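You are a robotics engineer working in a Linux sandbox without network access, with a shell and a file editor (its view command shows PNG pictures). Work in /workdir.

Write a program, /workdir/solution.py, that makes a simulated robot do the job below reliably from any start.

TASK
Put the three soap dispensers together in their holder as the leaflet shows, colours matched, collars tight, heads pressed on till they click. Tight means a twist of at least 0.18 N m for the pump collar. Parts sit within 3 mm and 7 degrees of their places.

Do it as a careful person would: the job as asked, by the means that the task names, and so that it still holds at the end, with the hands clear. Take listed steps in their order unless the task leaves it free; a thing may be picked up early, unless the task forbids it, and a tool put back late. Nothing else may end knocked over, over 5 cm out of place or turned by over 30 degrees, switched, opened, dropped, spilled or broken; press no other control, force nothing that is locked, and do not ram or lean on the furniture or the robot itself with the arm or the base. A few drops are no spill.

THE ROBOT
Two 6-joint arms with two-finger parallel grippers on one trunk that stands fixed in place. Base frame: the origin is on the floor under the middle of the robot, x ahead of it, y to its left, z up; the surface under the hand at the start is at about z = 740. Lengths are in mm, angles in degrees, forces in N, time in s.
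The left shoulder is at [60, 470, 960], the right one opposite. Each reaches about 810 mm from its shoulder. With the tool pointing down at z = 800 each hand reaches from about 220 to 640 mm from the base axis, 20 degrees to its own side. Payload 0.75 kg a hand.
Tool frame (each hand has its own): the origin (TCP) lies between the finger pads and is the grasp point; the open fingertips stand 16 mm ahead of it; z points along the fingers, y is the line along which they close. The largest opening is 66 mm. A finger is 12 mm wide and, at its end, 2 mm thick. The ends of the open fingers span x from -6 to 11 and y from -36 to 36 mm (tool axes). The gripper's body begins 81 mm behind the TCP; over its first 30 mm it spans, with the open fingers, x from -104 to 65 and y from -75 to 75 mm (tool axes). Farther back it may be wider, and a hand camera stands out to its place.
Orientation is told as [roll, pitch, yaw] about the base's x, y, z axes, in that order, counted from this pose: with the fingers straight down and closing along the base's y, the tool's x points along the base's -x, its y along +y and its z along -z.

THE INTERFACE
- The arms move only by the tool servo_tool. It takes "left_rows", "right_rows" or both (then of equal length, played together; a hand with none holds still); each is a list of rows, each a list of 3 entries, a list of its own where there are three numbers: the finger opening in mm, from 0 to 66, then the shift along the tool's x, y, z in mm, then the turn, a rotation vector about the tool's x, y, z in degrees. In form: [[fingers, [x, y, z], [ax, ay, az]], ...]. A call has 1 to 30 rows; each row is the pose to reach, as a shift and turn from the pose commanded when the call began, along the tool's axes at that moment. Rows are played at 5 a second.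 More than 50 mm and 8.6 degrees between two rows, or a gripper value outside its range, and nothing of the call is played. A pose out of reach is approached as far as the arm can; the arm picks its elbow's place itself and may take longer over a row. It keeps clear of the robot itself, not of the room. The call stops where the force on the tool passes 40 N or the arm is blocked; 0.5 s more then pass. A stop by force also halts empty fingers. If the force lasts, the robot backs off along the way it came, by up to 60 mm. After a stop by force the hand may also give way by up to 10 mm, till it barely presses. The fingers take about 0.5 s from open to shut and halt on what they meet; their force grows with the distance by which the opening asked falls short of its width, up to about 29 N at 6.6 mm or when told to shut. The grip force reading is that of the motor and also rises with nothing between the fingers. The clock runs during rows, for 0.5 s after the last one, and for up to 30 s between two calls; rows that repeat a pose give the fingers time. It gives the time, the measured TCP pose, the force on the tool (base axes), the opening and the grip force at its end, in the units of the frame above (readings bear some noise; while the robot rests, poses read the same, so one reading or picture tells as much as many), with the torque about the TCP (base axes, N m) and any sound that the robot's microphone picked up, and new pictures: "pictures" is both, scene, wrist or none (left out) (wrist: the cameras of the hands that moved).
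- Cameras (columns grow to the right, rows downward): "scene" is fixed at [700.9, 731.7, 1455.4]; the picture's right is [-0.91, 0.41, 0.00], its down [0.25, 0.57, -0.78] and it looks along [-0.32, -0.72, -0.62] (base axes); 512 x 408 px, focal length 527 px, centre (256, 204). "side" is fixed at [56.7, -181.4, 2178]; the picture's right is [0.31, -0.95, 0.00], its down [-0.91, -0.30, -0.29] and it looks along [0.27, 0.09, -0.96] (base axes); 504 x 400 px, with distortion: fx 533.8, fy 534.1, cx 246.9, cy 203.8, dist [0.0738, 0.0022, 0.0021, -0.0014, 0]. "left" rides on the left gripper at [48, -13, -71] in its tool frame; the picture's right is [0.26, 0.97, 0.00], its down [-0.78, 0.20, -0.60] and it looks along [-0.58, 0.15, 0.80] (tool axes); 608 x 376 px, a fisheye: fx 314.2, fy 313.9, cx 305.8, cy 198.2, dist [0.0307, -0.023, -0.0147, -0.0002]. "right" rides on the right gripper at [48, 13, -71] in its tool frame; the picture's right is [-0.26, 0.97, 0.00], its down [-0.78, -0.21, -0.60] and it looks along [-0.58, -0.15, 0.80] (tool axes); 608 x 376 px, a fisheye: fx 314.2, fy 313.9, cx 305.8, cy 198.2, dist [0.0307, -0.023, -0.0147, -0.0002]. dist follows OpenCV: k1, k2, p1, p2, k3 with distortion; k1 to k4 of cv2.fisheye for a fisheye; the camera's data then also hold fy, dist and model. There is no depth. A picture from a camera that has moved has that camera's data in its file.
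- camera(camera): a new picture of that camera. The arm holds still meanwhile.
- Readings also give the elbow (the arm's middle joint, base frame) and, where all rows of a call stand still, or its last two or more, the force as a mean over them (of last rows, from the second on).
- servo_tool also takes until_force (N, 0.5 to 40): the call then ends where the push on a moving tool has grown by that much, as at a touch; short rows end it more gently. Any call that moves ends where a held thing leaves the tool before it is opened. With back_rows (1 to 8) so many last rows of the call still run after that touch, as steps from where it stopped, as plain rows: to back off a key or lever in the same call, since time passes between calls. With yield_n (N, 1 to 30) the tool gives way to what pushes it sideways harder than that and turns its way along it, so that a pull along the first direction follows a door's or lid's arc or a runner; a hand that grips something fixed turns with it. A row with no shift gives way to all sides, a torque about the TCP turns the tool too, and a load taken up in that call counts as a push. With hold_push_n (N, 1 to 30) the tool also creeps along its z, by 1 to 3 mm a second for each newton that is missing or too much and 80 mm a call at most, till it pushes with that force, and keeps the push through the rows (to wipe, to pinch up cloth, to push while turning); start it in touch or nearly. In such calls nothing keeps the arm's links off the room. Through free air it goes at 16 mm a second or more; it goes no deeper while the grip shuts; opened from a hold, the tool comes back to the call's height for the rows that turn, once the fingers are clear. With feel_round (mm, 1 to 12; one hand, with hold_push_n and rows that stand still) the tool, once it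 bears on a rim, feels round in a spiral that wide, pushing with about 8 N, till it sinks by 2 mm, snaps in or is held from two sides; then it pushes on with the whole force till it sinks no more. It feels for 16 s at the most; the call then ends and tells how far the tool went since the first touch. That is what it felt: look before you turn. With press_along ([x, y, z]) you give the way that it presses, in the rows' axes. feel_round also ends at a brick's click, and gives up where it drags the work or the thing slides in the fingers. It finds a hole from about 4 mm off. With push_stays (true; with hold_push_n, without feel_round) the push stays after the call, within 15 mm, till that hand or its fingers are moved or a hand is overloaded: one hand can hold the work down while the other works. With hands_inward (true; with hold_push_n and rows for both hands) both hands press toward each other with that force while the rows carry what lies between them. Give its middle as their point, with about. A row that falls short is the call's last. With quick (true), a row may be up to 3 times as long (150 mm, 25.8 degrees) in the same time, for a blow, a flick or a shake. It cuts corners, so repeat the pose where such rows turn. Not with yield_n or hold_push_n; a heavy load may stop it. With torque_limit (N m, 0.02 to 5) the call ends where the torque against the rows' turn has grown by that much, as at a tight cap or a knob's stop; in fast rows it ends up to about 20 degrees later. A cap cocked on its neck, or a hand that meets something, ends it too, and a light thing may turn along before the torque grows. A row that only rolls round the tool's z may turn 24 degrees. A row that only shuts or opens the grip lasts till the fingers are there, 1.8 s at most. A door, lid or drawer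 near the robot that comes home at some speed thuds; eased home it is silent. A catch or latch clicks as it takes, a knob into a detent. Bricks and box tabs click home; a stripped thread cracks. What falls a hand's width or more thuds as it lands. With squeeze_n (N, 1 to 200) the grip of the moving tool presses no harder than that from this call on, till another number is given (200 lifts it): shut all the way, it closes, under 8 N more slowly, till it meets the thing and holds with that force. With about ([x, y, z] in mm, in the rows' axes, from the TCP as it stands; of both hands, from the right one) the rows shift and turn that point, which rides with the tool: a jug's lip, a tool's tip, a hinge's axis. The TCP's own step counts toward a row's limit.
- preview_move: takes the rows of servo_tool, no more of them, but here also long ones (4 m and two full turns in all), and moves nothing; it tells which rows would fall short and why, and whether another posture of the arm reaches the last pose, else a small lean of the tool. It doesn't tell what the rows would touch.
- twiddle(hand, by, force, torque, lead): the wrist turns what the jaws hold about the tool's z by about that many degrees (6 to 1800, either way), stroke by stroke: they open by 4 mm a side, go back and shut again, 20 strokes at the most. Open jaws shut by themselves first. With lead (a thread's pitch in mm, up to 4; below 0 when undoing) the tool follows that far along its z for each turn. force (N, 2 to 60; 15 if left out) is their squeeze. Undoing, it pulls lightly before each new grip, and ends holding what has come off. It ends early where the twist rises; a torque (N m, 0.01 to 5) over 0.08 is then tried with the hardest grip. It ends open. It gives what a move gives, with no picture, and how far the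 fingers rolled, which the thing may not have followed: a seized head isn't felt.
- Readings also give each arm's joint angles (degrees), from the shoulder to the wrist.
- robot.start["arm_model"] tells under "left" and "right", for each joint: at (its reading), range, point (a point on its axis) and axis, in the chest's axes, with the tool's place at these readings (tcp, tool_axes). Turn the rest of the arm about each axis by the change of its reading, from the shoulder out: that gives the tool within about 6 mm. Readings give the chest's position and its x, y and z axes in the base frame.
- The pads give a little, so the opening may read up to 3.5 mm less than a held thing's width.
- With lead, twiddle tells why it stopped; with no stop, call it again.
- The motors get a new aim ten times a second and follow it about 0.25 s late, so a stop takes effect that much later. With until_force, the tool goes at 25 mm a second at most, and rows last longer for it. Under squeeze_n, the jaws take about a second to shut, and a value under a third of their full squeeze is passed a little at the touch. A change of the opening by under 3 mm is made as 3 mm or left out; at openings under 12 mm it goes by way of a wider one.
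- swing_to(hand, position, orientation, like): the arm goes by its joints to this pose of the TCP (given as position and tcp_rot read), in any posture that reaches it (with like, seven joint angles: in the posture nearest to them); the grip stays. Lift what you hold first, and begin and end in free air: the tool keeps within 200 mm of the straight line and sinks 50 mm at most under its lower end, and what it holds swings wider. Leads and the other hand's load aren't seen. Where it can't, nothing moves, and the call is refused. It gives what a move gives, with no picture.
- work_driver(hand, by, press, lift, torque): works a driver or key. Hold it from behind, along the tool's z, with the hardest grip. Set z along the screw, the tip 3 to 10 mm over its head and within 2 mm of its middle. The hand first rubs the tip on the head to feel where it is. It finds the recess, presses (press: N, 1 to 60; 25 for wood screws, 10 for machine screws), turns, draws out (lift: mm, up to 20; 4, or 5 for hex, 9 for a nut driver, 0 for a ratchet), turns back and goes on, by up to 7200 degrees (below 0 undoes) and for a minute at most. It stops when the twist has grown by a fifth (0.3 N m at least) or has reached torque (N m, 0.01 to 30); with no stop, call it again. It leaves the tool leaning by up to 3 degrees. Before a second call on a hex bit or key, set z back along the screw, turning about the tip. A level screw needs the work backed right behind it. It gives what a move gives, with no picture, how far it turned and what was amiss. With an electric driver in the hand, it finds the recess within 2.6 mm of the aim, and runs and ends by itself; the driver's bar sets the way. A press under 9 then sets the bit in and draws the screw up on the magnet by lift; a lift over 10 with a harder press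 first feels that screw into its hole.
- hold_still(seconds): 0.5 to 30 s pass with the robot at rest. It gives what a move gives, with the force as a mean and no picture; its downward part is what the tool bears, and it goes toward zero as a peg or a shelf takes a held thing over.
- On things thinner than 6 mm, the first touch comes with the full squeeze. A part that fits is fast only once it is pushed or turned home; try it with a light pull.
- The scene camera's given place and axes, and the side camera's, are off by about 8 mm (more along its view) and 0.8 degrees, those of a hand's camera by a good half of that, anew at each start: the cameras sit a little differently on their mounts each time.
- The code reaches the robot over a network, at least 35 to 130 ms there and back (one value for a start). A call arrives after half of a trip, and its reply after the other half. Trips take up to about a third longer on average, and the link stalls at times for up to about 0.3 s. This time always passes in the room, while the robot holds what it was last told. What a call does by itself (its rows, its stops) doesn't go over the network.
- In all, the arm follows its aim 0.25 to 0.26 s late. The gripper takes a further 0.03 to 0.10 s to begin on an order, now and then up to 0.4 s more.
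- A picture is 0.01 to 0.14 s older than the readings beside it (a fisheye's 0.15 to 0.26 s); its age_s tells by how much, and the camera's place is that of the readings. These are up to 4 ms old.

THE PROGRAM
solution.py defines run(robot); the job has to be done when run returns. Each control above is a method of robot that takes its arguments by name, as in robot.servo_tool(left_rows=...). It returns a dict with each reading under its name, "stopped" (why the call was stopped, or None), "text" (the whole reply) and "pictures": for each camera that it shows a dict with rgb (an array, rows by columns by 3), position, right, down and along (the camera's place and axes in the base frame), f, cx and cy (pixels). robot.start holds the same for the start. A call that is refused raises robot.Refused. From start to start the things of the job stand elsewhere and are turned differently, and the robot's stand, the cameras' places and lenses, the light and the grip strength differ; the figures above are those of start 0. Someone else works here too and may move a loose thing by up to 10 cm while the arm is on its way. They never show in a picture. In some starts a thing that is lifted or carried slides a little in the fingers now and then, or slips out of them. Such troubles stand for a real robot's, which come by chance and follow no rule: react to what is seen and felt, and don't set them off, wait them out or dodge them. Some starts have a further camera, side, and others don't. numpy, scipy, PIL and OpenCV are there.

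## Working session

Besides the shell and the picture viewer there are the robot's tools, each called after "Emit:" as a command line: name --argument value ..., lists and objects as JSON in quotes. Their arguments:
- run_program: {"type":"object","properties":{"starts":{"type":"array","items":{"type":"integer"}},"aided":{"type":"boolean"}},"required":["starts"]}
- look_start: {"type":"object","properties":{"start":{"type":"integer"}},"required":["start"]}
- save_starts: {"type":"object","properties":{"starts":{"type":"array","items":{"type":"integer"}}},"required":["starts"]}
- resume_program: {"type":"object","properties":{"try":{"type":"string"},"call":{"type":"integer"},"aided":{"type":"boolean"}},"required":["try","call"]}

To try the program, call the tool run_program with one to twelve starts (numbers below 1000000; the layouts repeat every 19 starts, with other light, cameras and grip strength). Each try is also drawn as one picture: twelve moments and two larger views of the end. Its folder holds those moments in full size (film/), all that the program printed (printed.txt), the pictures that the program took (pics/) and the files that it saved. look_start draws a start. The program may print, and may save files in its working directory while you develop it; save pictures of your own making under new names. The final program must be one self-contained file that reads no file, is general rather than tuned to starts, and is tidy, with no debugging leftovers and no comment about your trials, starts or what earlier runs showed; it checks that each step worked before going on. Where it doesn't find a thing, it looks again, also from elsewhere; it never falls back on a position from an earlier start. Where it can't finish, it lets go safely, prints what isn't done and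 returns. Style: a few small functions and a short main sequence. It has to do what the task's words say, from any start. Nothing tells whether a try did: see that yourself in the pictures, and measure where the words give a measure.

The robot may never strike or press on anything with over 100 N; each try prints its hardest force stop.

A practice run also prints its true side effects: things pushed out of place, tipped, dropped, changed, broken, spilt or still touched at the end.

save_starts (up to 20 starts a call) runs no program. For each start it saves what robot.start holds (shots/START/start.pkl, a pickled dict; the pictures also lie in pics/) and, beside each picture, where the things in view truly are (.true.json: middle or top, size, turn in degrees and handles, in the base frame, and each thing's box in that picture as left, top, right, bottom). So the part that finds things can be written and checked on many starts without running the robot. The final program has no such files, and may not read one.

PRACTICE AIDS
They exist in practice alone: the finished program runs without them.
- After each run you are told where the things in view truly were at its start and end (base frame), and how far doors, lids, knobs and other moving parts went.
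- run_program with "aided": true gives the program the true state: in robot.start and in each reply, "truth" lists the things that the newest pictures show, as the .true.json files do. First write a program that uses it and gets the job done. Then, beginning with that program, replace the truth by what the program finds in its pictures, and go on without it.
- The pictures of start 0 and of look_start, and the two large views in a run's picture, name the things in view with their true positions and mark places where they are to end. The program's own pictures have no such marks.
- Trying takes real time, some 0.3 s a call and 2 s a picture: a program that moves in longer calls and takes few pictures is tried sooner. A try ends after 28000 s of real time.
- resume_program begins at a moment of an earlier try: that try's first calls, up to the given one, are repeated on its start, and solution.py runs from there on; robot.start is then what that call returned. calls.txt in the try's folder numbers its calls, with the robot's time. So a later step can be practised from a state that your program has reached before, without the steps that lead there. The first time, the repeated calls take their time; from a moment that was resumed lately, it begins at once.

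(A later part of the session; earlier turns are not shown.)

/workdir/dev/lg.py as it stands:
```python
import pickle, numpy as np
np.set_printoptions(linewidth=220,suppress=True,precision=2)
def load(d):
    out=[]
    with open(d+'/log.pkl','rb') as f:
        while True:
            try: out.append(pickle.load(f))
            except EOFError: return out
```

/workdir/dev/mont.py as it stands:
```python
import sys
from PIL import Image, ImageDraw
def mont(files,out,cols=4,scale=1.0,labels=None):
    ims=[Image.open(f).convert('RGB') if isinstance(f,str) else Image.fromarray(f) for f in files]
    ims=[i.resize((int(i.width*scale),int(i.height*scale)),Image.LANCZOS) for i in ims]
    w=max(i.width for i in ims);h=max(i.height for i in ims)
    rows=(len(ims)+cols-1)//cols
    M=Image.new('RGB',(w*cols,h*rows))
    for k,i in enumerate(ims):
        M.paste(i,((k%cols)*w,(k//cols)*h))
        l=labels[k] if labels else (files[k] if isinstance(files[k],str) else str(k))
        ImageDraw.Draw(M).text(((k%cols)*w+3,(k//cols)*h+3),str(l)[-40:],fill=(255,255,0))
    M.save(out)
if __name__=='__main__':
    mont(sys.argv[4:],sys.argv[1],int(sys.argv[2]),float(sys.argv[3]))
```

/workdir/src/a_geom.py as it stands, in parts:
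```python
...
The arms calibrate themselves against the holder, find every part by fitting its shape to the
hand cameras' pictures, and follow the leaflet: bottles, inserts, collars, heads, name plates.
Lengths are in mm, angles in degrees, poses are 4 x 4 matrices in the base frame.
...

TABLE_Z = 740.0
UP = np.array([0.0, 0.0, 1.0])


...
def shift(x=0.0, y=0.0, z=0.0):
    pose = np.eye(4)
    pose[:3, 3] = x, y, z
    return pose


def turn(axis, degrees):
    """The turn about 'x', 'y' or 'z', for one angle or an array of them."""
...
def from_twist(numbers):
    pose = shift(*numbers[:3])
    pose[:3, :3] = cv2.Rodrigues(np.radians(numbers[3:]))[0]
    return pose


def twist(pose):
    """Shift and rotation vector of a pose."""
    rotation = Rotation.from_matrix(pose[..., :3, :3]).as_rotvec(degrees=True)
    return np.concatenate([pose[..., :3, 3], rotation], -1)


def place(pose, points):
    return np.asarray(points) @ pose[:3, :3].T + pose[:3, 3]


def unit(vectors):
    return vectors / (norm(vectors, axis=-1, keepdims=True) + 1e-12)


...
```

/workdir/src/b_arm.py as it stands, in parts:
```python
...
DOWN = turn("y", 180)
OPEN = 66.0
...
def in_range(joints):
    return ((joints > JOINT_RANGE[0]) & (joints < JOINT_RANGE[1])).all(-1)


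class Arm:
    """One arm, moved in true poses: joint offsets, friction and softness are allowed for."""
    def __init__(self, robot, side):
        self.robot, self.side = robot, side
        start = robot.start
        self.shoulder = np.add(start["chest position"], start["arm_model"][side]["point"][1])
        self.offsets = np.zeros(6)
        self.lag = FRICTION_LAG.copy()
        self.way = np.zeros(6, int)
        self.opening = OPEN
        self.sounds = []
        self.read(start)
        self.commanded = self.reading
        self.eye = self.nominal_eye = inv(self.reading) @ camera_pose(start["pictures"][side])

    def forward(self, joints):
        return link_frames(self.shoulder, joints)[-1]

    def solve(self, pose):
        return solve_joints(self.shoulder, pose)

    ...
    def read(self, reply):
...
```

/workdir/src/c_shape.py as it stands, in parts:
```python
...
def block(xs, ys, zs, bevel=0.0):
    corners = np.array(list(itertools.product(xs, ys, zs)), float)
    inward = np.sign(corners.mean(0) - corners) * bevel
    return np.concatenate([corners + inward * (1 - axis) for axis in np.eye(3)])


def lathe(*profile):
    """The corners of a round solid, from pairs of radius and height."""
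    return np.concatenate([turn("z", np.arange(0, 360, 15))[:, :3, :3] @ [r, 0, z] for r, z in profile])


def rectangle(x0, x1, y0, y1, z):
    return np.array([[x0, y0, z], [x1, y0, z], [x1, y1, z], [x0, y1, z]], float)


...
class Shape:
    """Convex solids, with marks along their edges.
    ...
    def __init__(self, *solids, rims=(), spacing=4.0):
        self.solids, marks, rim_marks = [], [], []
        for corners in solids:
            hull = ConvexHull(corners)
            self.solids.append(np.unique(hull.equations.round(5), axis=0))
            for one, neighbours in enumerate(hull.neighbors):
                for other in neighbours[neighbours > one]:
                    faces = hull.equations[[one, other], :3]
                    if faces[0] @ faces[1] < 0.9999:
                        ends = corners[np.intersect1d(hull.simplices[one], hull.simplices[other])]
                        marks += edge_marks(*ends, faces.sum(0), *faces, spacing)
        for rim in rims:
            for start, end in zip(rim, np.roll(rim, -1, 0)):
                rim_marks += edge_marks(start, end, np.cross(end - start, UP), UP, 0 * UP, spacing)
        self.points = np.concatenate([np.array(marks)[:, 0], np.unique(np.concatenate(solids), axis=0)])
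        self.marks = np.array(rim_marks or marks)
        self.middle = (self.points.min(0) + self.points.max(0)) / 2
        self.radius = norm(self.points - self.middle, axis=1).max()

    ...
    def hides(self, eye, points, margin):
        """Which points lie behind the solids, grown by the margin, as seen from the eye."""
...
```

View /workdir/v/a.png

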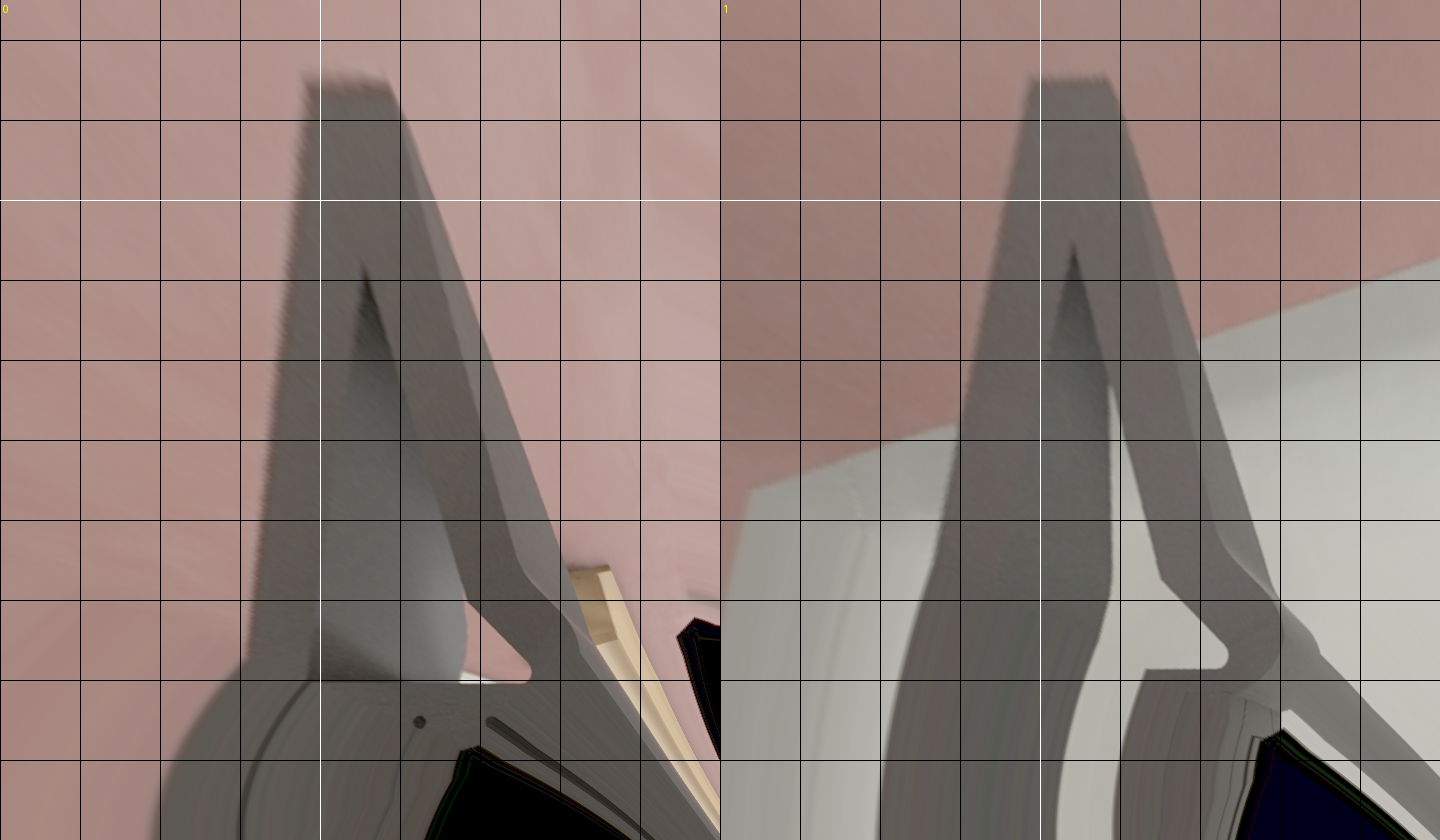

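```bash
cd /workdir && cat > src/e_view.py <<'E'
# ---------------------------------------------------------------- pictures

TONES = {
    "orange": lambda r, g, b: 0.6 * r + 0.2 * g - 1.2 * b,
    "green": lambda r, g, b: 1.4 * g - 0.8 * (r + b),
    "blue": lambda r, g, b: 0.8 * b - r,
    "white": lambda r, g, b: np.minimum(np.minimum(r, g), b),
    "black": lambda r, g, b: -np.maximum(np.maximum(r, g), b),
}
EDGE_STEP = 3.5


class View:
    """A hand camera's picture, with the arm's state at the time."""

    def __init__(self, arm, picture):
        self.arm, self.motors, self.width = arm, arm.motors, arm.width
        self.rgb = cv2.GaussianBlur(picture["rgb"].astype(np.float32), (0, 0), 0.8)
        self.focal = np.array([picture["f"], picture["fy"]])
        self.centre = np.array([picture["cx"], picture["cy"]]) - 0.5
        self.angles = np.linspace(0, 1.2, 240)
        self.radii = self.angles * np.polyval([*picture["dist"][3::-1], 1], self.angles ** 2)
        self.rgb *= self.white_balance()
        self.tones = {}

    def white_balance(self):
        """Gains that give the table its known colour."""
        warm, yellow = self.hues()
        table = (warm > 0.27) & (warm < 0.6) & (abs(yellow - 0.05) < 0.15)
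        if table.mean() > 0.15:
            self.arm.gains = TABLE_COLOUR / np.median(self.rgb[table], axis=0)
        return self.arm.gains

    def hues(self):
        r, g, b = np.log(self.rgb + 8).transpose(2, 0, 1)
        return r - g, g - b

    def tone(self, colour):
        return TONES[colour](*self.rgb.transpose(2, 0, 1))

    @property
    def tool(self):
        return self.arm.forward(self.motors + self.arm.offsets)

    @property
    def pose(self):
        return self.tool @ self.arm.eye

    def pixels(self, points):
        """Where points, given in the camera's frame, lie in the picture."""
        angle = np.arctan2(norm(points[..., :2], axis=-1), points[..., 2])
        radius = np.interp(angle, self.angles, self.radii)[..., None]
        return unit(points[..., :2]) * radius * self.focal + self.centre

    def rays(self, pixels):
        flat = (pixels - self.centre) / self.focal
        angle = np.interp(norm(flat, axis=-1), self.radii, self.angles)[..., None]
        return np.concatenate([unit(flat) * np.sin(angle), np.cos(angle)], -1)

    def frames(self, points):
        """Which points, given in the camera's frame, fall inside the picture."""
        pixels, size = self.pixels(points), np.array(self.rgb.shape[1::-1])
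        return ((pixels > 4) & (pixels < size - 5)).all(-1) & (unit(points)[..., 2] > 0.52)

    def shows(self, points, things):
        """Which points, given in the camera's frame, are in the picture and behind none of the things."""
        shown, camera = self.frames(points), self.pose
        for thing in things:
            local = inv(thing.pose) @ camera
            shown &= ~thing.shape.hides(local[:3, 3], place(local, points), 0.7)
        return shown

    def outline(self, shape, pose, things):
        """The marks of a shape that show as edges: their points, and the outward normals in the camera's frame."""
        seen = inv(self.pose) @ pose
        eye = inv(seen)[:3, 3]
        facing = np.einsum("mfi,mi->mf", shape.marks[:, 3:], eye - shape.marks[:, 0]) > 0
        points, along, outward = shape.marks[facing[:, 0] != facing[:, 1], :3].transpose(1, 0, 2)
        normals = unit(np.cross(points - eye, along))
        normals *= np.sign((normals * outward).sum(1, keepdims=True))
        probes = points + 0.2 * UP if shape.rimmed else eye + 3 * (points + 0.6 * normals - eye)
        shown = ~shape.hides(eye, probes, 0) & self.shows(place(seen, points), things)
        return points[shown], normals[shown] @ seen[:3, :3].T

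    def edges(self, colour, points, normals, reach):
        """How many pixels outward from each point the colour ends; NaN where no such edge is near."""
        steps = np.arange(-reach - 1, reach + 1.1, 0.5)
        rays = unit(points)[:, None] + normals[:, None] * steps[:, None] / self.focal[0]
        rgb = cv2.remap(self.rgb, self.pixels(rays).astype(np.float32), None, cv2.INTER_LINEAR,
                        borderMode=cv2.BORDER_REPLICATE)
        tone = TONES[colour](*rgb.transpose(2, 0, 1))
        fall, steps = tone[:, :-2] - tone[:, 2:], steps[2:-2]
        before, here, after = fall[:, :-2], fall[:, 1:-1], fall[:, 2:]
        peaks = (here >= before) & (here > after) & (here > EDGE_STEP)
        merit = peaks * np.minimum(here, 5 * EDGE_STEP) * np.exp(-(steps / reach) ** 2)
        exact = steps + 0.25 * (before - after) / np.minimum(before - 2 * here + after, -1e-6)
        return np.where(peaks.any(1), exact[np.arange(len(points)), merit.argmax(1)], np.nan)


def fit(thing, pose, views, others, frame, spread, reaches=(14, 10, 6, 4, 2.5, 2.5)):
    """Move a pose until the thing's outline lies on the pictures' edges.

    The spread tells how far it may be off, as shifts and turns in the given frame.
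    Returns the pose, the share of the outline that lies on edges, and how many marks are in view.
    """
    change, start, misses = np.zeros(6), pose, np.zeros(0)
    for reach in reaches:
        slopes, misses = [np.zeros((0, 6))], [np.zeros(0)]
        for view in views:
            points, normals = view.outline(thing.shape, pose, others(view))
            if len(points):
                seen = place(inv(view.pose) @ pose, points)
                misses.append(view.edges(thing.colour, seen, normals, reach))
                normals = normals @ (inv(frame) @ view.pose)[:3, :3].T
                lever = np.radians(np.cross(place(inv(frame) @ pose, points) - change[:3], normals))
                slopes.append(np.hstack([normals, lever]) * view.focal[0] / norm(seen, axis=1)[:, None])
        slopes, misses = np.concatenate(slopes), np.concatenate(misses)
        found, step, prior = ~np.isnan(misses), np.zeros(6), np.diag(reach / np.square(spread))
        for _ in range(6):
            weights = 1 / (1 + ((misses - slopes @ step)[found] / (reach / 4)) ** 2)
            weighted = slopes[found].T * weights
            step = np.linalg.solve(weighted @ slopes[found] + prior, weighted @ misses[found] - prior @ change)
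        change, misses = change + step, misses - slopes @ step
        pose = frame @ from_twist(change) @ inv(frame) @ start
    return pose, (abs(misses) < 1.5).sum() / max(len(misses), 1), len(misses)


E
python - <<'E'
import re
s=open('/workdir/src/c_shape.py').read()
s=s.replace("        self.marks = np.array(rim_marks or marks)\n","        self.marks, self.rimmed = np.array(rim_marks or marks), bool(rims)\n")
open('/workdir/src/c_shape.py','w').write(s)
s=open('/workdir/src/a_geom.py').read()
s=s.replace("TABLE_Z = 740.0\n","TABLE_Z = 740.0\nTABLE_COLOUR = np.array([100, 64, 63], np.float32)\n")
open('/workdir/src/a_geom.py','w').write(s)
s=open('/workdir/src/b_arm.py').read()
s=s.replace("        self.sounds = []\n","        self.sounds = []\n        self.gains = np.ones(3, np.float32)\n")
open('/workdir/src/b_arm.py','w').write(s)
E
cat > dev/dv.py <<'E'
import sys,pickle,glob,types,os; sys.path.insert(0,'/workdir/dev')
from mont import mont
from lg import load
for f in sorted(glob.glob('/workdir/src/*.py')): exec(compile(open(f).read(),f,'exec'))
NS=types.SimpleNamespace
CAL={(0,'left'):([0.5,-0.2,0,-2.4,-0.4,-1.7],[-4.3,-4.7,4.9,-0.1,0.4,0.3]),(0,'right'):([-0.9,-0.1,0.3,0.5,1.5,-2.7],[-2.2,1.1,0.7,-0.1,0.2,0.1]),
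(2,'left'):([-0.2,0,-0.2,0.1,0.2,-4.1],[-1.4,2.7,1,-0.2,-0.3,-0.3]),(2,'right'):([-0.3,0,-0.1,1,0.4,-0.7],[1.5,-0.6,8.2,0.4,0.6,0.3]),
(9,'left'):([0.6,-0.4,-0.1,-1.5,1.2,-3.6],[-0.8,-2.6,-3.1,-0.3,-0.1,-0.1]),(9,'right'):([-0.4,-0.1,-0.2,3.1,-0.8,-2.8],[-2.6,3.3,5,-0.1,0.1,0.1])}
def mkarm(s,side):
    A=Arm(NS(start=pickle.load(open(f'/workdir/shots/{s}/start.pkl','rb'))),side)
    if (s,side) in CAL: A.offsets=np.array(CAL[s,side][0]);A.eye=A.nominal_eye@from_twist(CAL[s,side][1])
    return A
def mkview(A,r): A.read(r);return View(A,r['pictures'][A.side])
def draw(v,pts,scale=2,col=(0,255,0),img=None,gamma=.7):
    im=(255*(np.clip(cv2.resize(v.rgb,None,fx=scale,fy=scale,interpolation=cv2.INTER_CUBIC),0,255)/255)**gamma).astype(np.uint8) if img is None else img
    for u in (v.pixels(pts)+.5)*scale-.5:
        x,y=np.round(u).astype(int)
        if 0<=y<im.shape[0] and 0<=x<im.shape[1]: im[y:y+1+(scale>2),x:x+1+(scale>2)]=col
    return im
def crop(v,pts,size=400,pad=15,**k):
    u=v.pixels(pts);c=(u.min(0)+u.max(0))/2;h=(u.max(0)-u.min(0)).max()/2+pad;sc=min(size/(2*h),5)
    im=draw(v,pts,sc,**k);return cv2.getRectSubPix(im,(size,size),tuple(np.round(c*sc)+.5))
def fitdims(make,D,sig,obs,nposes,psig,reaches=(8,5,3,3)):
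    """obs: (view,colour,posefn(x)->pose,pose index,others,variant)"""
    D0=np.array(D,float);x=np.r_[D0,np.zeros(6*nposes)];n=len(D0)
    def model(x,vis):
        sh={k:make(x[:n],k) for k in {o[5] for o in obs}};out=[]
        for v,c,pf,i,oth,k in obs:
            P=pf(x[n+6*i:n+6*i+6]);p,nn=v.outline(sh[k],P,oth if vis else []);out.append((unit(place(inv(v.pose)@P,p)),nn))
        return out
    for reach in reaches:
        E=[]
        for (p,nn),o in zip(model(x,1),obs):
            m=o[0].edges(o[1],p,nn,reach);ok=~np.isnan(m);E.append((unit(p+nn*m[:,None]/314)[ok],nn[ok]))
        def res(x):
            r=[]
            for (p,nn),(e,en) in zip(model(x,0),E):
                j=(norm(e[:,None]-p,axis=2)+(en@nn.T<.7)).argmin(1);r.append((e*nn[j]).sum(1)*314)
            return np.concatenate(r)
        for _ in range(2):
            r=res(x);w=1/np.sqrt(1+(r/(reach/4))**2);J=np.array([(res(x+.02*e)-r)/.02 for e in np.eye(len(x))]).T;w*=abs(J).max(1)<25;J*=w[:,None]
            Pm=np.diag(4/np.r_[np.broadcast_to(sig,n),np.tile(psig,nposes)]**2);x=x-np.linalg.solve(J.T@J+Pm,J.T@(r*w)+Pm@(x-np.r_[D0,np.zeros(6*nposes)]))
    print(x[:n],'res',np.median(abs(r)).round(2),len(r));print(x[n:].reshape(-1,6))
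    return x,model(x,1)
E
cat > dev/fing3.py <<'E'
exec(open('dev/dv.py').read())
def make(D,s):
    x0,x1,zt,y0,t,X0,X1,Y0,T,X2=D
    return Shape(np.array([[x0,y0,zt],[x1,y0,zt],[x0,t,zt],[x1,t,zt],[X0,Y0,-38],[X1,Y0,-38],[X0,T,-38],[X1,T,-38]])*[1,s,1],spacing=2)
cut=Shape(block((-30,36),(-80,80),(-45,-36)));obs=[];i=0
for s in (0,2,9):
    L=pickle.load(open(f'runs/003_start{s}/log.pkl','rb'))
    for side in ('left','right'):
        A=mkarm(s,side)
        for l in [l for l in L if l['tag']=='fing' and l['side']==side][:4]:
            v=mkview(A,l['r'])
            for k in (1,-1): obs.append((v,'black',lambda x,v=v,k=k,P=v.pose,E=inv(A.eye):P@inv(from_twist(x))@E@shift(y=k*v.width/2),i,[],k))
        i+=1
def make2(D,s):
    sh=make(D,s);sh.marks=sh.marks[sh.marks[:,0,2]>-32];return sh
x,M=fitdims(make2,[-1.3,8.6,15.5,0,1.5,-11,20.5,1,22.6,20],5,obs,6,[.7,.7,.7,.3,.3,.3],(12,6,3))
mont([draw(obs[k][0],np.r_[M[k][0],M[k+1][0]],2.1)[150:650] for k in (0,12,28,46)],'v/a.png',2,.7)
E
time python dev/fing3.py
```

```text
[ -1.59   8.37  15.58  -0.09   1.7  -20.75  19.04   5.27  25.25  20.  ] res 0.14 2809
[[-0.1   0.07 -0.09  0.16  0.06 -0.26]
 [ 0.25 -0.31  0.66  0.04 -0.01 -0.26]
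 [ 0.04 -0.   -0.56 -0.08  0.03 -0.03]
 [ 0.5   0.3   0.07  0.01 -0.05  0.12]
 [-0.89 -0.09 -0.93 -0.04 -0.03  0.33]
 [ 0.05 -0.47  0.36 -0.09 -0.01 -0.38]]
real	0m8.706s
user	0m9.293s
sys	0m0.224s
```

View /workdir/v/a.png

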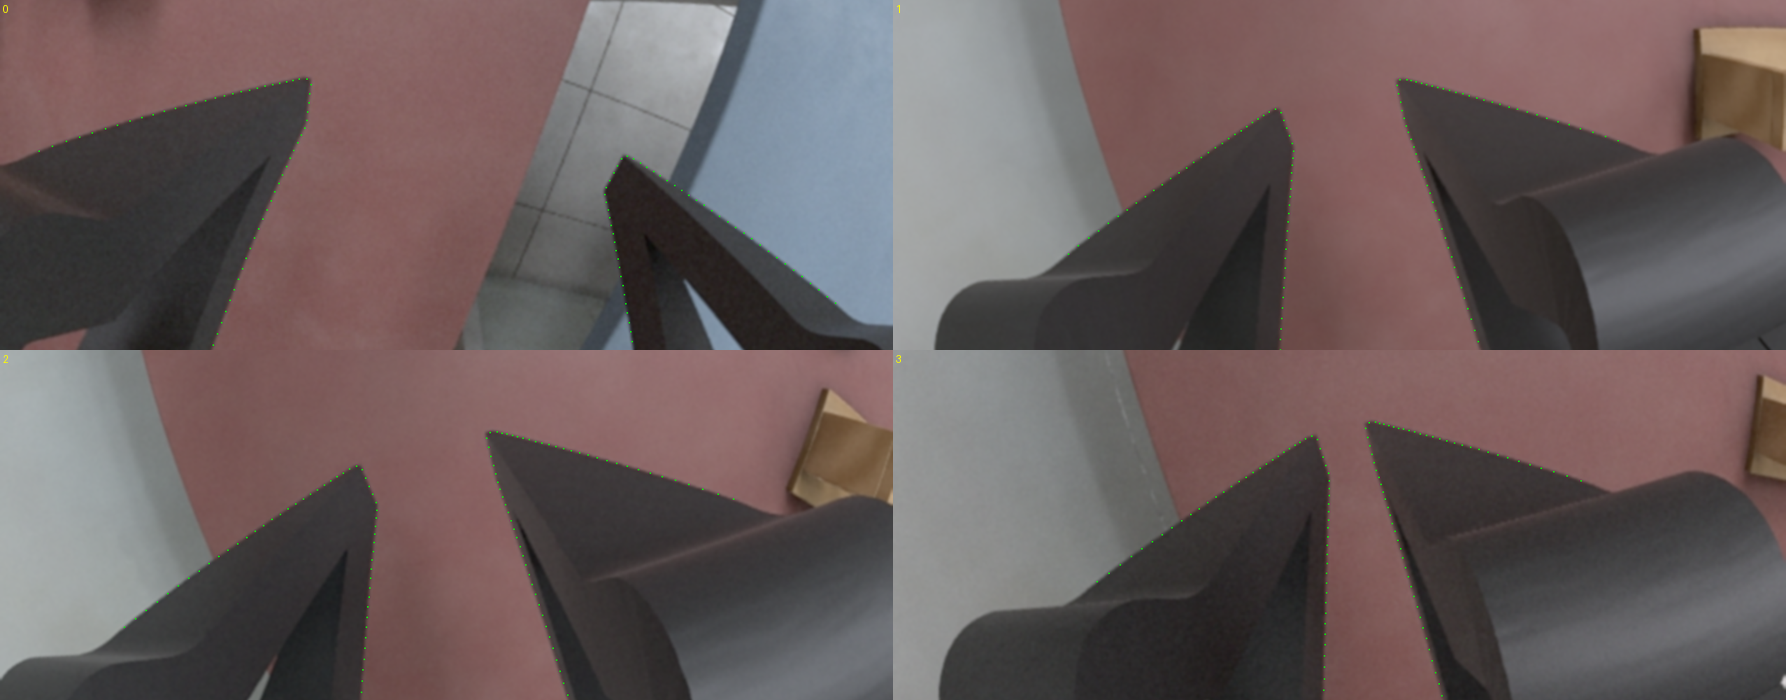

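```bash
cd /workdir && cat > dev/dims.py <<'E'
exec(open('dev/dv.py').read())
L=pickle.load(open('runs/004_start2/log.pkl','rb'))
AR={s:mkarm(2,s) for s in ('left','right')}
V={i:mkview(AR[l['side']],l['r']) for i,l in enumerate(L) if l.get('side') and l['side'] in l['r'].get('pictures',{}) and 'left_position' in l['r']}
W=np.array([[-1.6,0,15.6],[8.4,0,15.6],[-1.6,1.7,15.6],[8.4,1.7,15.6],[-30,7.8,-65],[24.4,7.8,-65],[-30,37,-65],[24.4,37,-65]])
F={k:Shape(W*[1,k,1]) for k in (1,-1)}
def fing(v): return [NS(shape=F[k],pose=v.tool@shift(y=k*v.width/2)) for k in (1,-1)]
def P(x,y,yaw=0,z=740): return lambda t:shift(x,y,z)@from_twist(t)@turn('z',yaw)
ims=[]
def go(make,D,items,col,sig=3,extra=[]):
    obs=[(V[i],col,p,k,fing(V[i])+extra,0) for k,(i,p) in enumerate(items)]
    x,M=fitdims(make,D,sig,obs,len(items),[1.5,1.5,.3,.1,.1,2],(12,8,5,3))
    for o,m in list(zip(obs,M))[:4]: ims.append(crop(o[0],m[0],380))
go(lambda D,k:Shape(block((-D[0],D[0]),(-D[0],D[0]),(0,D[1]),D[2]),lathe((D[3],70),(D[3],D[4])),spacing=2),[25,72,1.5,13.5,90],[(i,P(458,412,-123)) for i in (33,34,35,40,32)],'green')
go(lambda D,k:Shape(lathe((D[0],0),(D[0],D[1]-1.5),(D[0]-1.5,D[1])),block((-D[2],D[2]),(-D[3],0),(D[4],D[5]),.8),spacing=1.5),[12,19,4.5,34,12,18.5],[(i,lambda t,p=p:p(t)@shift(y=11)) for i,p in ((8,P(410,-258,143)),(9,P(410,-258,143)),(10,P(410,-258,143)),(14,P(410,-258,143)),(15,P(410,-258,143)))],'green')
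go(lambda D,k:Shape(lathe((D[0],0),(D[0],D[1])),rims=[lathe((D[0],D[1])),lathe((D[2],D[1]))[::-1]]),[16.3,17,6.7],[(i,P(392,-332)) for i in (11,12,13)]+[(3,P(392,-332))],'white')
rack=NS(shape=Shape(block((-70,70),(-20,20),(72,81))),pose=P(509,-320,57)(np.zeros(6)))
go(lambda D,k:Shape(lathe((D[0],0),(D[0],40)),lathe((D[0],D[1]),(D[2],D[3]),(D[2],70)),lathe((D[4],D[5]),(D[4],D[6])),lathe((D[7],71),(D[7],D[8])),lathe((D[9],80),(D[9],D[10])),spacing=1.5),[2.5,30,8,42,12.5,70,72,6.2,85,3.5,102],[(i,P(509,-320,0,752)) for i in (1,3,4,6,2)],'white',extra=[rack])
mont(ims,'v/a.png',4)
E
time python dev/dims.py
```

```text
[24.67 71.9   2.22 12.84 89.57] res 0.21 833
[[ 0.3  -1.65  0.06  0.01 -0.01 -0.1 ]
 [ 0.36 -0.5  -0.1  -0.   -0.01 -0.2 ]
 [ 0.1  -3.    0.07 -0.   -0.   -1.31]
 [-0.27 -0.31 -0.02  0.01 -0.01 -0.35]
 [ 0.2  -1.33  0.01 -0.01  0.01 -0.21]]
[11.79 19.3   4.15 33.12 11.41 17.83] res 0.14 366
[[ 0.    0.    0.    0.    0.    0.  ]
 [-0.44  0.22  0.01  0.    0.   -0.33]
 [-0.92  0.29 -0.06  0.   -0.   -0.33]
 [-1.81 -0.52 -0.17  0.   -0.   -0.02]
 [-0.77  0.55 -0.01  0.   -0.   -0.52]]Traceback (most recent call last):
  File "/workdir/dev/dims.py", line 16, in <module>
    go(lambda D,k:Shape(lathe((D[0],0),(D[0],D[1])),rims=[lathe((D[0],D[1])),lathe((D[2],D[1]))[::-1]]),[16.3,17,6.7],[(i,P(392,-332)) for i in (11,12,13)]+[(3,P(392,-332))],'white')
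    ~~^^^^^^^^^^^^^^^^^^^^^^^^^^^^^^^^^^^^^^^^^^^^^^^^^^^^^^^^^^^^^^^^^^^^^^^^^^^^^^^^^^^^^^^^^^^^^^^^^^^^^^^^^^^^^^^^^^^^^^^^^^^^^^^^^^^^^^^^^^^^^^^^^^^^^^^^^^^^^^^^^^^^^^^^^^^^^^^^
  File "/workdir/dev/dims.py", line 12, in go
    x,M=fitdims(make,D,sig,obs,len(items),[1.5,1.5,.3,.1,.1,2],(12,8,5,3))
        ~~~~~~~^^^^^^^^^^^^^^^^^^^^^^^^^^^^^^^^^^^^^^^^^^^^^^^^^^^^^^^^^^^
  File "<string>", line 34, in fitdims
  File "/workdir/src/e_view.py", line 89, in edges
    rgb = cv2.remap(self.rgb, self.pixels(rays).astype(np.float32), None, cv2.INTER_LINEAR,
                    borderMode=cv2.BORDER_REPLICATE)
cv2.error: OpenCV(4.12.0) /io/opencv/modules/imgproc/src/imgwarp.cpp:1703: error: (-215:Assertion failed) !_map1.empty() in function 'remap'


real	0m10.894s
user	0m12.473s
sys	0m0.264s
```

View /workdir/v/a.png

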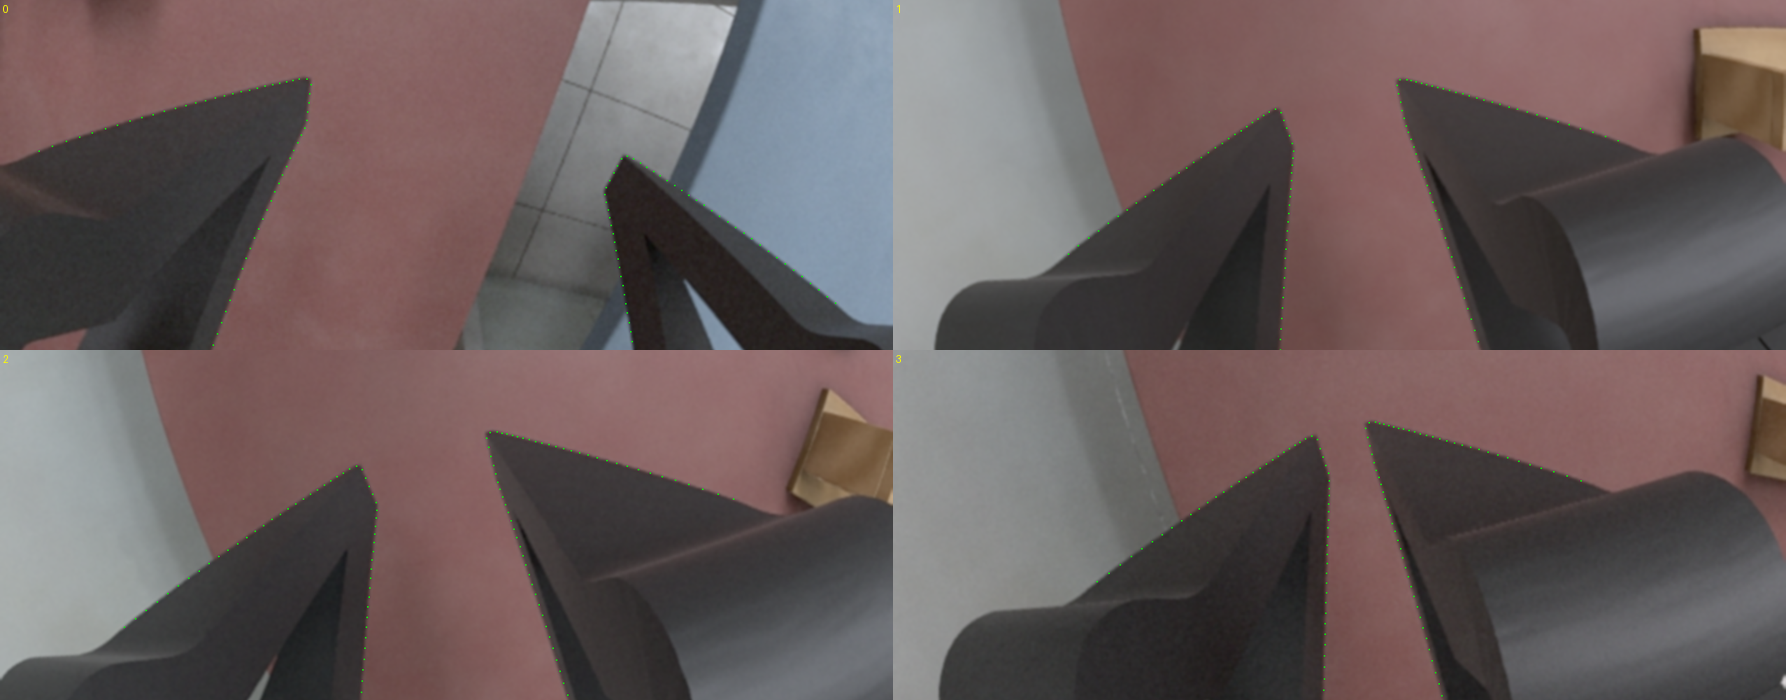

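```bash
cd /workdir && python - <<'E'
s=open('dev/dims.py').read()
s=s.replace("    x,M=fitdims","    sh=make(D,0);obs=[o for o in obs if len(o[0].outline(sh,o[2](np.zeros(6)),o[4])[0])>15]\n    x,M=fitdims")
s=s.replace("[(i,P(392,-332)) for i in (11,12,13)]+[(3,P(392,-332))]","[(i,P(307,-366)) for i in (11,12,13)]+[(3,P(392,-332))]").replace("380","300")
open('dev/dims.py','w').write(s)
E
python dev/dims.py | tail -12
```

```text
 [-0.77  0.55 -0.01  0.   -0.   -0.52]]
[17.11 17.06  7.1 ] res 0.22 288
[[-0.77  0.7  -0.01 -0.   -0.   -0.01]
 [-0.32  0.53  0.02 -0.   -0.    0.  ]
 [-0.91 -0.52 -0.    0.   -0.    0.02]
 [-0.86  0.43 -0.    0.   -0.   -0.02]]
[  2.42  30.87   7.6   42.5   12.78  72.17  71.98   6.6   85.3    3.3  101.54] res 0.24 641
[[-1.18  0.19 -0.02 -0.   -0.01 -0.02]
 [-1.3   0.38 -0.02 -0.   -0.01 -0.04]
 [-1.23 -1.02 -0.09 -0.02  0.   -0.08]
 [ 0.38 -0.57  0.23  0.    0.    0.02]
 [-0.77  0.61 -0.01 -0.01 -0.01 -0.09]]
```

View /workdir/v/a.png

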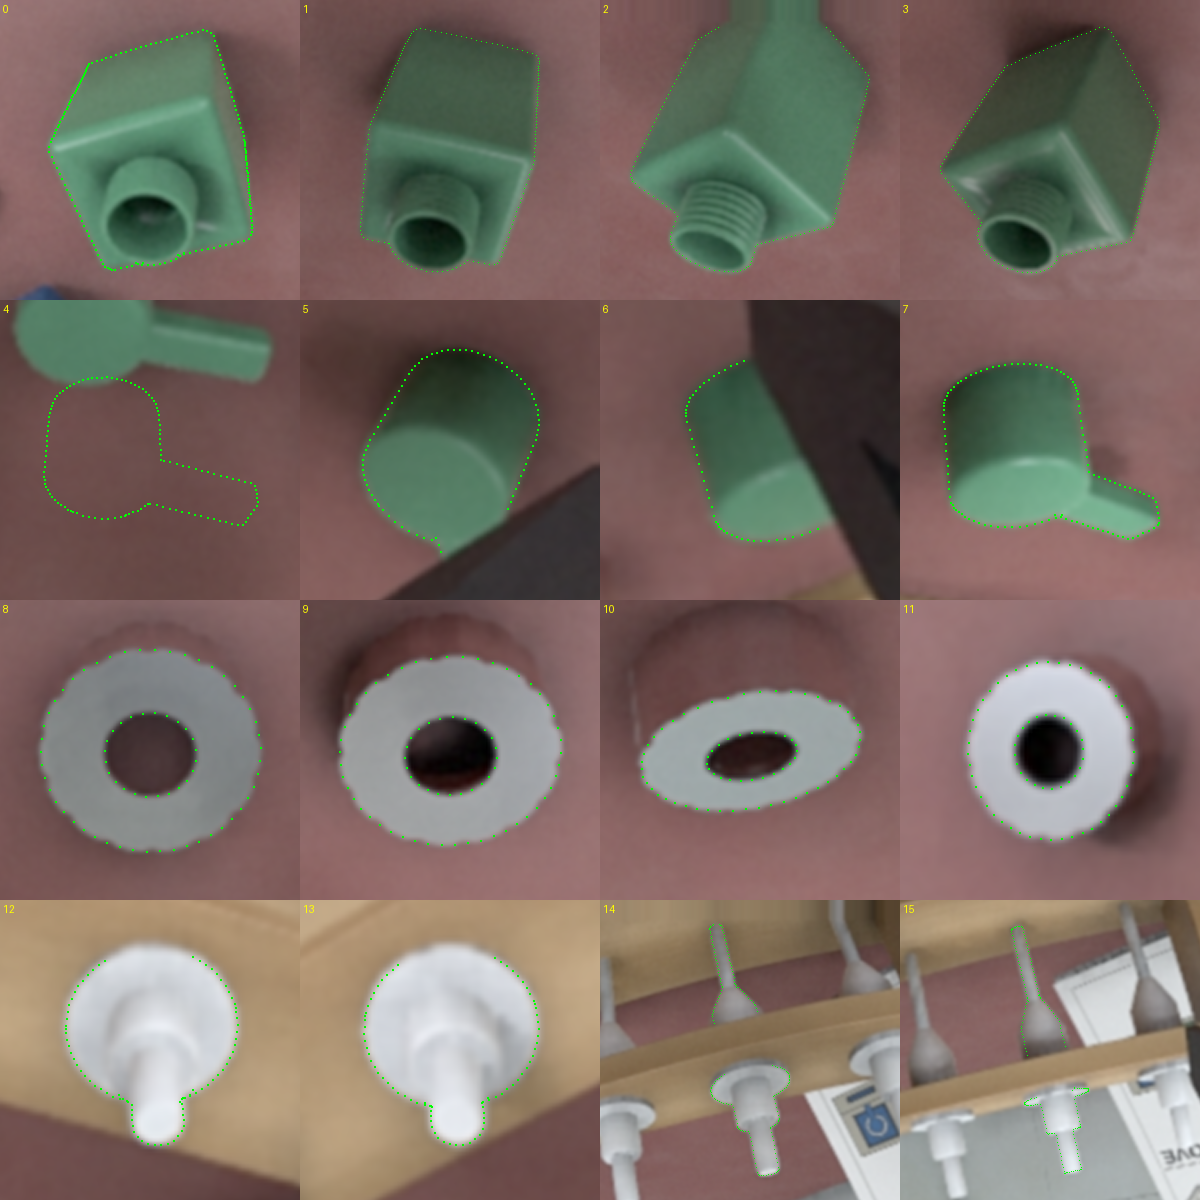

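```bash
cd /workdir
cat > src/d_parts.py <<'E'
# ---------------------------------------------------------------- the parts and the hands

POCKETS = {"orange": -80, "green": 0, "blue": 80}
HOLDER = Shape(
    block((-125, 125), (-22, 50), (0, 34)), block((-125, 125), (-50, 50), (0, 22)),
    rims=[rectangle(-125, 125, -22, 50, 34), rectangle(-125, 125, -50, -21, 22)]
    + [rectangle(x - 26.75, x + 26.75, -13, 40.5, 34)[::-1] for x in POCKETS.values()]
    + [rectangle(x - 23.15, x + 23.15, -42.2, -34.2, 22)[::-1] for x in POCKETS.values()], spacing=7)
BOTTLE = Shape(block((-24.8, 24.8), (-24.8, 24.8), (0, 72), 2.3), lathe((13, 70), (13, 89.7)))
INSERT = Shape(lathe((2.4, 0), (2.4, 35)), lathe((2.4, 31), (7.7, 42.5), (7.7, 71)),
               lathe((12.7, 70.5), (12.7, 72)), lathe((6.5, 71), (6.5, 85.3)), lathe((3.3, 85), (3.3, 101.7)))
COLLAR = Shape(lathe((17.1, 0), (17.1, 17)), rims=[lathe((17.1, 17)), lathe((7.1, 17))[::-1]], spacing=3)
HEAD = Shape(lathe((11.9, 0), (11.9, 17.7), (10.4, 19.2)), block((-4.2, 4.2), (-33.3, 0), (11.4, 18), 0.8),
             spacing=2.5)
PLATE = Shape(block((-22, 22), (-3, 3), (0, 34)), spacing=2.5)
RACK = Shape(block((-75, 75), (-22, 22), (0, 81)))
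STAND = Shape(block((-99, 99), (-13, 13), (0, 12)))

WEDGE = np.concatenate([rectangle(-1.6, 8.4, -0.1, 1.7, 15.6), rectangle(-30.4, 24.4, 8, 37.1, -65)])
KNUCKLE = block((0, 34), (-2, 33), (-70, -44), 5)
FINGERS = {side: Shape(WEDGE * [1, side, 1], KNUCKLE * [1, side, 1]) for side in (1, -1)}
FINGERTIPS = Shape(*[(WEDGE + [0, OPEN / 2, 0]) * [1, side, 1] for side in (1, -1)], spacing=2)
FINGERTIPS.marks = FINGERTIPS.marks[FINGERTIPS.marks[:, 0, 2] > -32]


class Thing:
    def __init__(self, shape, pose=None, colour=None, name=None):
        self.shape, self.pose, self.colour, self.name = shape, pose, colour, name


def fingers_at(tool, width):
    return [Thing(shape, tool @ shift(y=side * width / 2)) for side, shape in FINGERS.items()]


E
cat > dev/cover.py <<'E'
exec(open('dev/dv.py').read())
SV=[(-8,235,-5,-15),(-8,440,0,10),(22,290,0,15),(20,500,5,-10),(38,520,10,25),(42,380,5,-20),(52,560,25,0),(52,420,-15,35),(66,510,0,-35),(62,340,10,10)]
def sp(A,az,r,tilt,roll):
    k=1 if A.side=='right' else -1
    return shift(*A.shoulder[:2],1000)@turn('z',k*az)@shift(r)@turn('y',-tilt)@turn('x',k*roll/3)@turn('z',k*roll)@DOWN
X,Y=np.meshgrid(np.arange(780,220,-20),np.arange(640,-641,-20),indexing='ij');G=np.stack([X,Y,X*0+755],-1).reshape(-1,3);cnt=0
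H=[]
import json
for s in range(19):
    for f in glob.glob(f'shots/{s}/pics/*.true.json'):
        h=[t for t in json.load(open(f))['things'] if 'holder' in t['name']]
        if h: H.append(shift(*h[0]['centre'][:2],740)@turn('z',h[0]['yaw']));break
for side in ('left','right'):
    A=mkarm(0,side);v=View(A,A.robot.start['pictures'][side])
    for p in SV:
        q=A.solve(sp(A,*p));v.motors=q;c=place(inv(v.pose),G);F=fingers_at(v.tool,66)
        cnt=cnt+(v.shows(c,F)&(norm(c,axis=1)<470))
        print(q.round(),in_range(q),''.join(str(int(9.9*v.shows(place(inv(v.pose)@h,HOLDER.marks[:,0]),F).mean())) for h in H))
for row in cnt.reshape(X.shape)[::2]: print(''.join(str(min(c,9)) for c in row))
import time
for s in range(20):
  for side in ('left','right'):
    A=mkarm(s,side);A.eye=A.nominal_eye;v=View(A,A.robot.start['pictures'][side]);t=time.time()
    res=[fit(Thing(FINGERTIPS,colour='black'),v.tool@shift(*d),[v],lambda v:[],v.pose,[6,6,6,.3,.3,.3],(30,20,14,10,6,4,2.5,2.5)) for d in itertools.product((-4,4),(-4,4),(0,))]
    p,sh,n=max(res,key=lambda r:r[1]);print(s,side[0],twist(inv(A.eye)@inv(p)@v.pose).round(1),[round(float(r[1]),2) for r in res])
E
python dev/cover.py
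```

```text
[  4. -19. 121.   5.  83. -20.] True 0000000000000000000
[10. 16. 80. -3. 84. 12.] True 0000000000020000000
[-19. -12. 115.  -5.  77.  20.] True 0002111200052124000
[-21.  25.  66.   3.  84. -12.] True 0103102000031012000
[-35.  26.  65.  -9.  79.  30.] True 6679886867798785768
[-46.   2. 100.   7.  74. -26.] True 7083461866563947471
[-52.  24.  71.   0.  60.  -0.] True 5948559375656253758
[-47.  23.  71. -11. 101.  38.] True 8684585996655957895
[-71.  33.  55.  12.  94. -39.] True 7879998759989899889
[-60.  -9. 112.  -4.  67.  14.] True 9897797998866976999
[ -4. -19. 121.  -5.  83.  20.] True 0000000000000000000
[-10.  16.  80.   3.  84. -12.] True 0400001000000000213
[ 19. -12. 115.   5.  77. -20.] True 4927349153524041648
[21. 25. 66. -3. 84. 12.] True 0605126001112020406
[ 35.  26.  65.   9.  79. -30.] True 6759867347799686769
[ 46.   2. 100.  -7.  74.  26.] True 6876176972301912876
[52. 24. 71. -0. 60.  0.] True 1415625004397077306
[ 47.  23.  71.  11. 101. -38.] True 6672365964533836775
[ 71.  33.  55. -12.  94.  39.] True 9899999999999998797
[ 60.  -9. 112.   4.  67. -14.] True 8582664976675958785
01111111122221111122222221100000000000122222222211111112111111100
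11111111112211112222222211110000000001112222222222122221111111111
11112221112211122222222222222234443112222333222222112211112221111
11122222222111112333433223444555544433322233332222112222222222211
11222222222123335554454466666555666555665434533343211222222222221
12334433222223334455558666677666667677766668555443321222244443221
23444443343334445556788977799888889988879788766543333333344444443
44444443444444555566777889998667877799999987665544433344454444444
34444453322233344556667778997556656669987778887665333333344444444
33222333223333344567766677777788887679986667777644332222233322233
22222333333333335567766556678999999998778666776653333332333332222
11223333333333343355666667889999999999886556666544333333333332221
11111112111111122223455666799999999999975445433222122211111111111
11111111110000000013335445567888866877755443233221000011111111111
0 l [-4.  -4.6  4.5  0.1  0.2 -0. ] [1.0, 1.0, 1.0, 1.0]
0 r [-1.7  0.7  1.4 -0.1  0.  -0.2] [1.0, 1.0, 1.0, 1.0]
1 l [ 0.3  1.5 -2.6  0.2  0.1 -0.3] [0.99, 0.99, 0.99, 0.99]
1 r [-3.1  3.6  5.5 -0.1 -0.1  0.6] [0.49, 1.0, 1.0, 1.0]
2 l [-1.8  2.8  0.3 -0.2 -0.  -0.3] [1.0, 1.0, 1.0, 1.0]
2 r [ 2.8 -0.6  8.4  0.2  0.1  0.4] [1.0, 0.74, 1.0, 1.0]
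3 l [-0.9  1.9  5.7 -0.2 -0.1 -0. ] [0.98, 0.98, 0.98, 0.98]
3 r [-6.4  1.7  4.6  0.   0.1  0.1] [0.49, 1.0, 1.0, 1.0]
4 l [ 1.9  1.7 -1.  -0.1 -0.1  0.2] [0.99, 0.99, 0.99, 0.99]
4 r [ 6.9  6.1 -4.2 -0.1  0.1  0.3] [1.0, 0.27, 1.0, 1.0]
5 l [ 0.3  6.4  2.4  0.2 -0.   0.2] [0.99, 0.99, 0.99, 0.99]
5 r [ 1.7  0.7 -3.   0.1 -0.   0. ] [1.0, 1.0, 1.0, 1.0]
6 l [ 3.3 -3.4  5.2  0.1 -0.  -0.3] [0.99, 0.99, 0.99, 0.99]
6 r [ 4.  -0.1 -0.   0.3 -0.   0.3] [0.99, 0.99, 0.99, 0.99]
7 l [ 4.2  0.   0.6 -0.  -0.   0. ] [0.99, 0.99, 0.99, 0.99]
7 r [-1.2  6.3 -3.1  0.1 -0.2  0.5] [0.99, 0.99, 0.99, 0.99]
8 l [-3.6  0.3  7.8 -0.1 -0.1 -0. ] [0.97, 0.97, 0.97, 0.97]
8 r [-2.   0.9  1.5  0.1 -0.1  0.1] [1.0, 1.0, 1.0, 1.0]
9 l [-2.  -2.5 -4.2 -0.2  0.   0.2] [1.0, 1.0, 1.0, 1.0]
9 r [-2.4  2.8  5.5 -0.2  0.  -0.3] [0.71, 0.98, 0.98, 0.98]
10 l [-1.5 -0.   1.7 -0.2  0.1 -0.2] [0.95, 0.97, 0.96, 0.95]
10 r [-4.9 -0.7 -0.5  0.1 -0.  -0.1] [0.97, 0.97, 0.97, 0.97]
11 l [-1.4  2.5 -4.7 -0.   0.2  0.2] [0.98, 0.98, 0.98, 0.98]
11 r [ 2.3  2.   3.1 -0.2 -0.1 -0.1] [1.0, 1.0, 1.0, 1.0]
12 l [ 2.4 -1.9  3.3  0.1  0.2 -0.1] [0.99, 0.99, 0.99, 0.99]
12 r [-4.2 -0.4  7.8  0.  -0.1 -0.2] [0.49, 1.0, 1.0, 1.0]
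13 l [-1.9  1.  -3.5 -0.1  0.1 -0. ] [1.0, 1.0, 1.0, 1.0]
13 r [-0.4  2.4  7.   0.2 -0.   0.1] [0.99, 0.99, 0.99, 0.99]
14 l [-3.9 -2.6 -4.4  0.1 -0.1  0. ] [0.99, 0.99, 0.99, 0.99]
14 r [-4.1  0.2 -8.5 -0.  -0.1  0. ] [0.98, 0.98, 0.57, 0.98]
15 l [ 1.7  0.7  7.4 -0.1  0.   0.2] [0.95, 0.95, 0.95, 0.95]
15 r [ 0.6 -4.3 -6.6 -0.1  0.  -0.2] [1.0, 1.0, 1.0, 1.0]
16 l [ 3.2 -3.6 -9.9  0.3  0.2 -0.4] [0.99, 1.0, 0.96, 0.24]
16 r [-4.1  0.6  4.3 -0.3 -0.1  0.2] [0.77, 0.98, 0.98, 0.98]
17 l [-2.4  0.8  0.8  0.   0.1  0.2] [0.97, 0.97, 0.97, 0.97]
17 r [ 0.6 -5.4  6.1  0.   0.1  0. ] [1.0, 1.0, 1.0, 1.0]
18 l [ 0.4 -3.7  6.7 -0.3  0.  -0.3] [1.0, 1.0, 1.0, 1.0]
18 r [ 5.1  0.6 -3.2 -0.1 -0.1  0.1] [0.94, 0.94, 0.94, 0.94]
19 l [-0.  -0.7 -2.7 -0.   0.1  0.3] [0.99, 0.99, 0.99, 0.99]
19 r [-3.7  0.7 -1.6 -0.2  0.1 -0.2] [0.98, 0.98, 0.98, 0.98]
```

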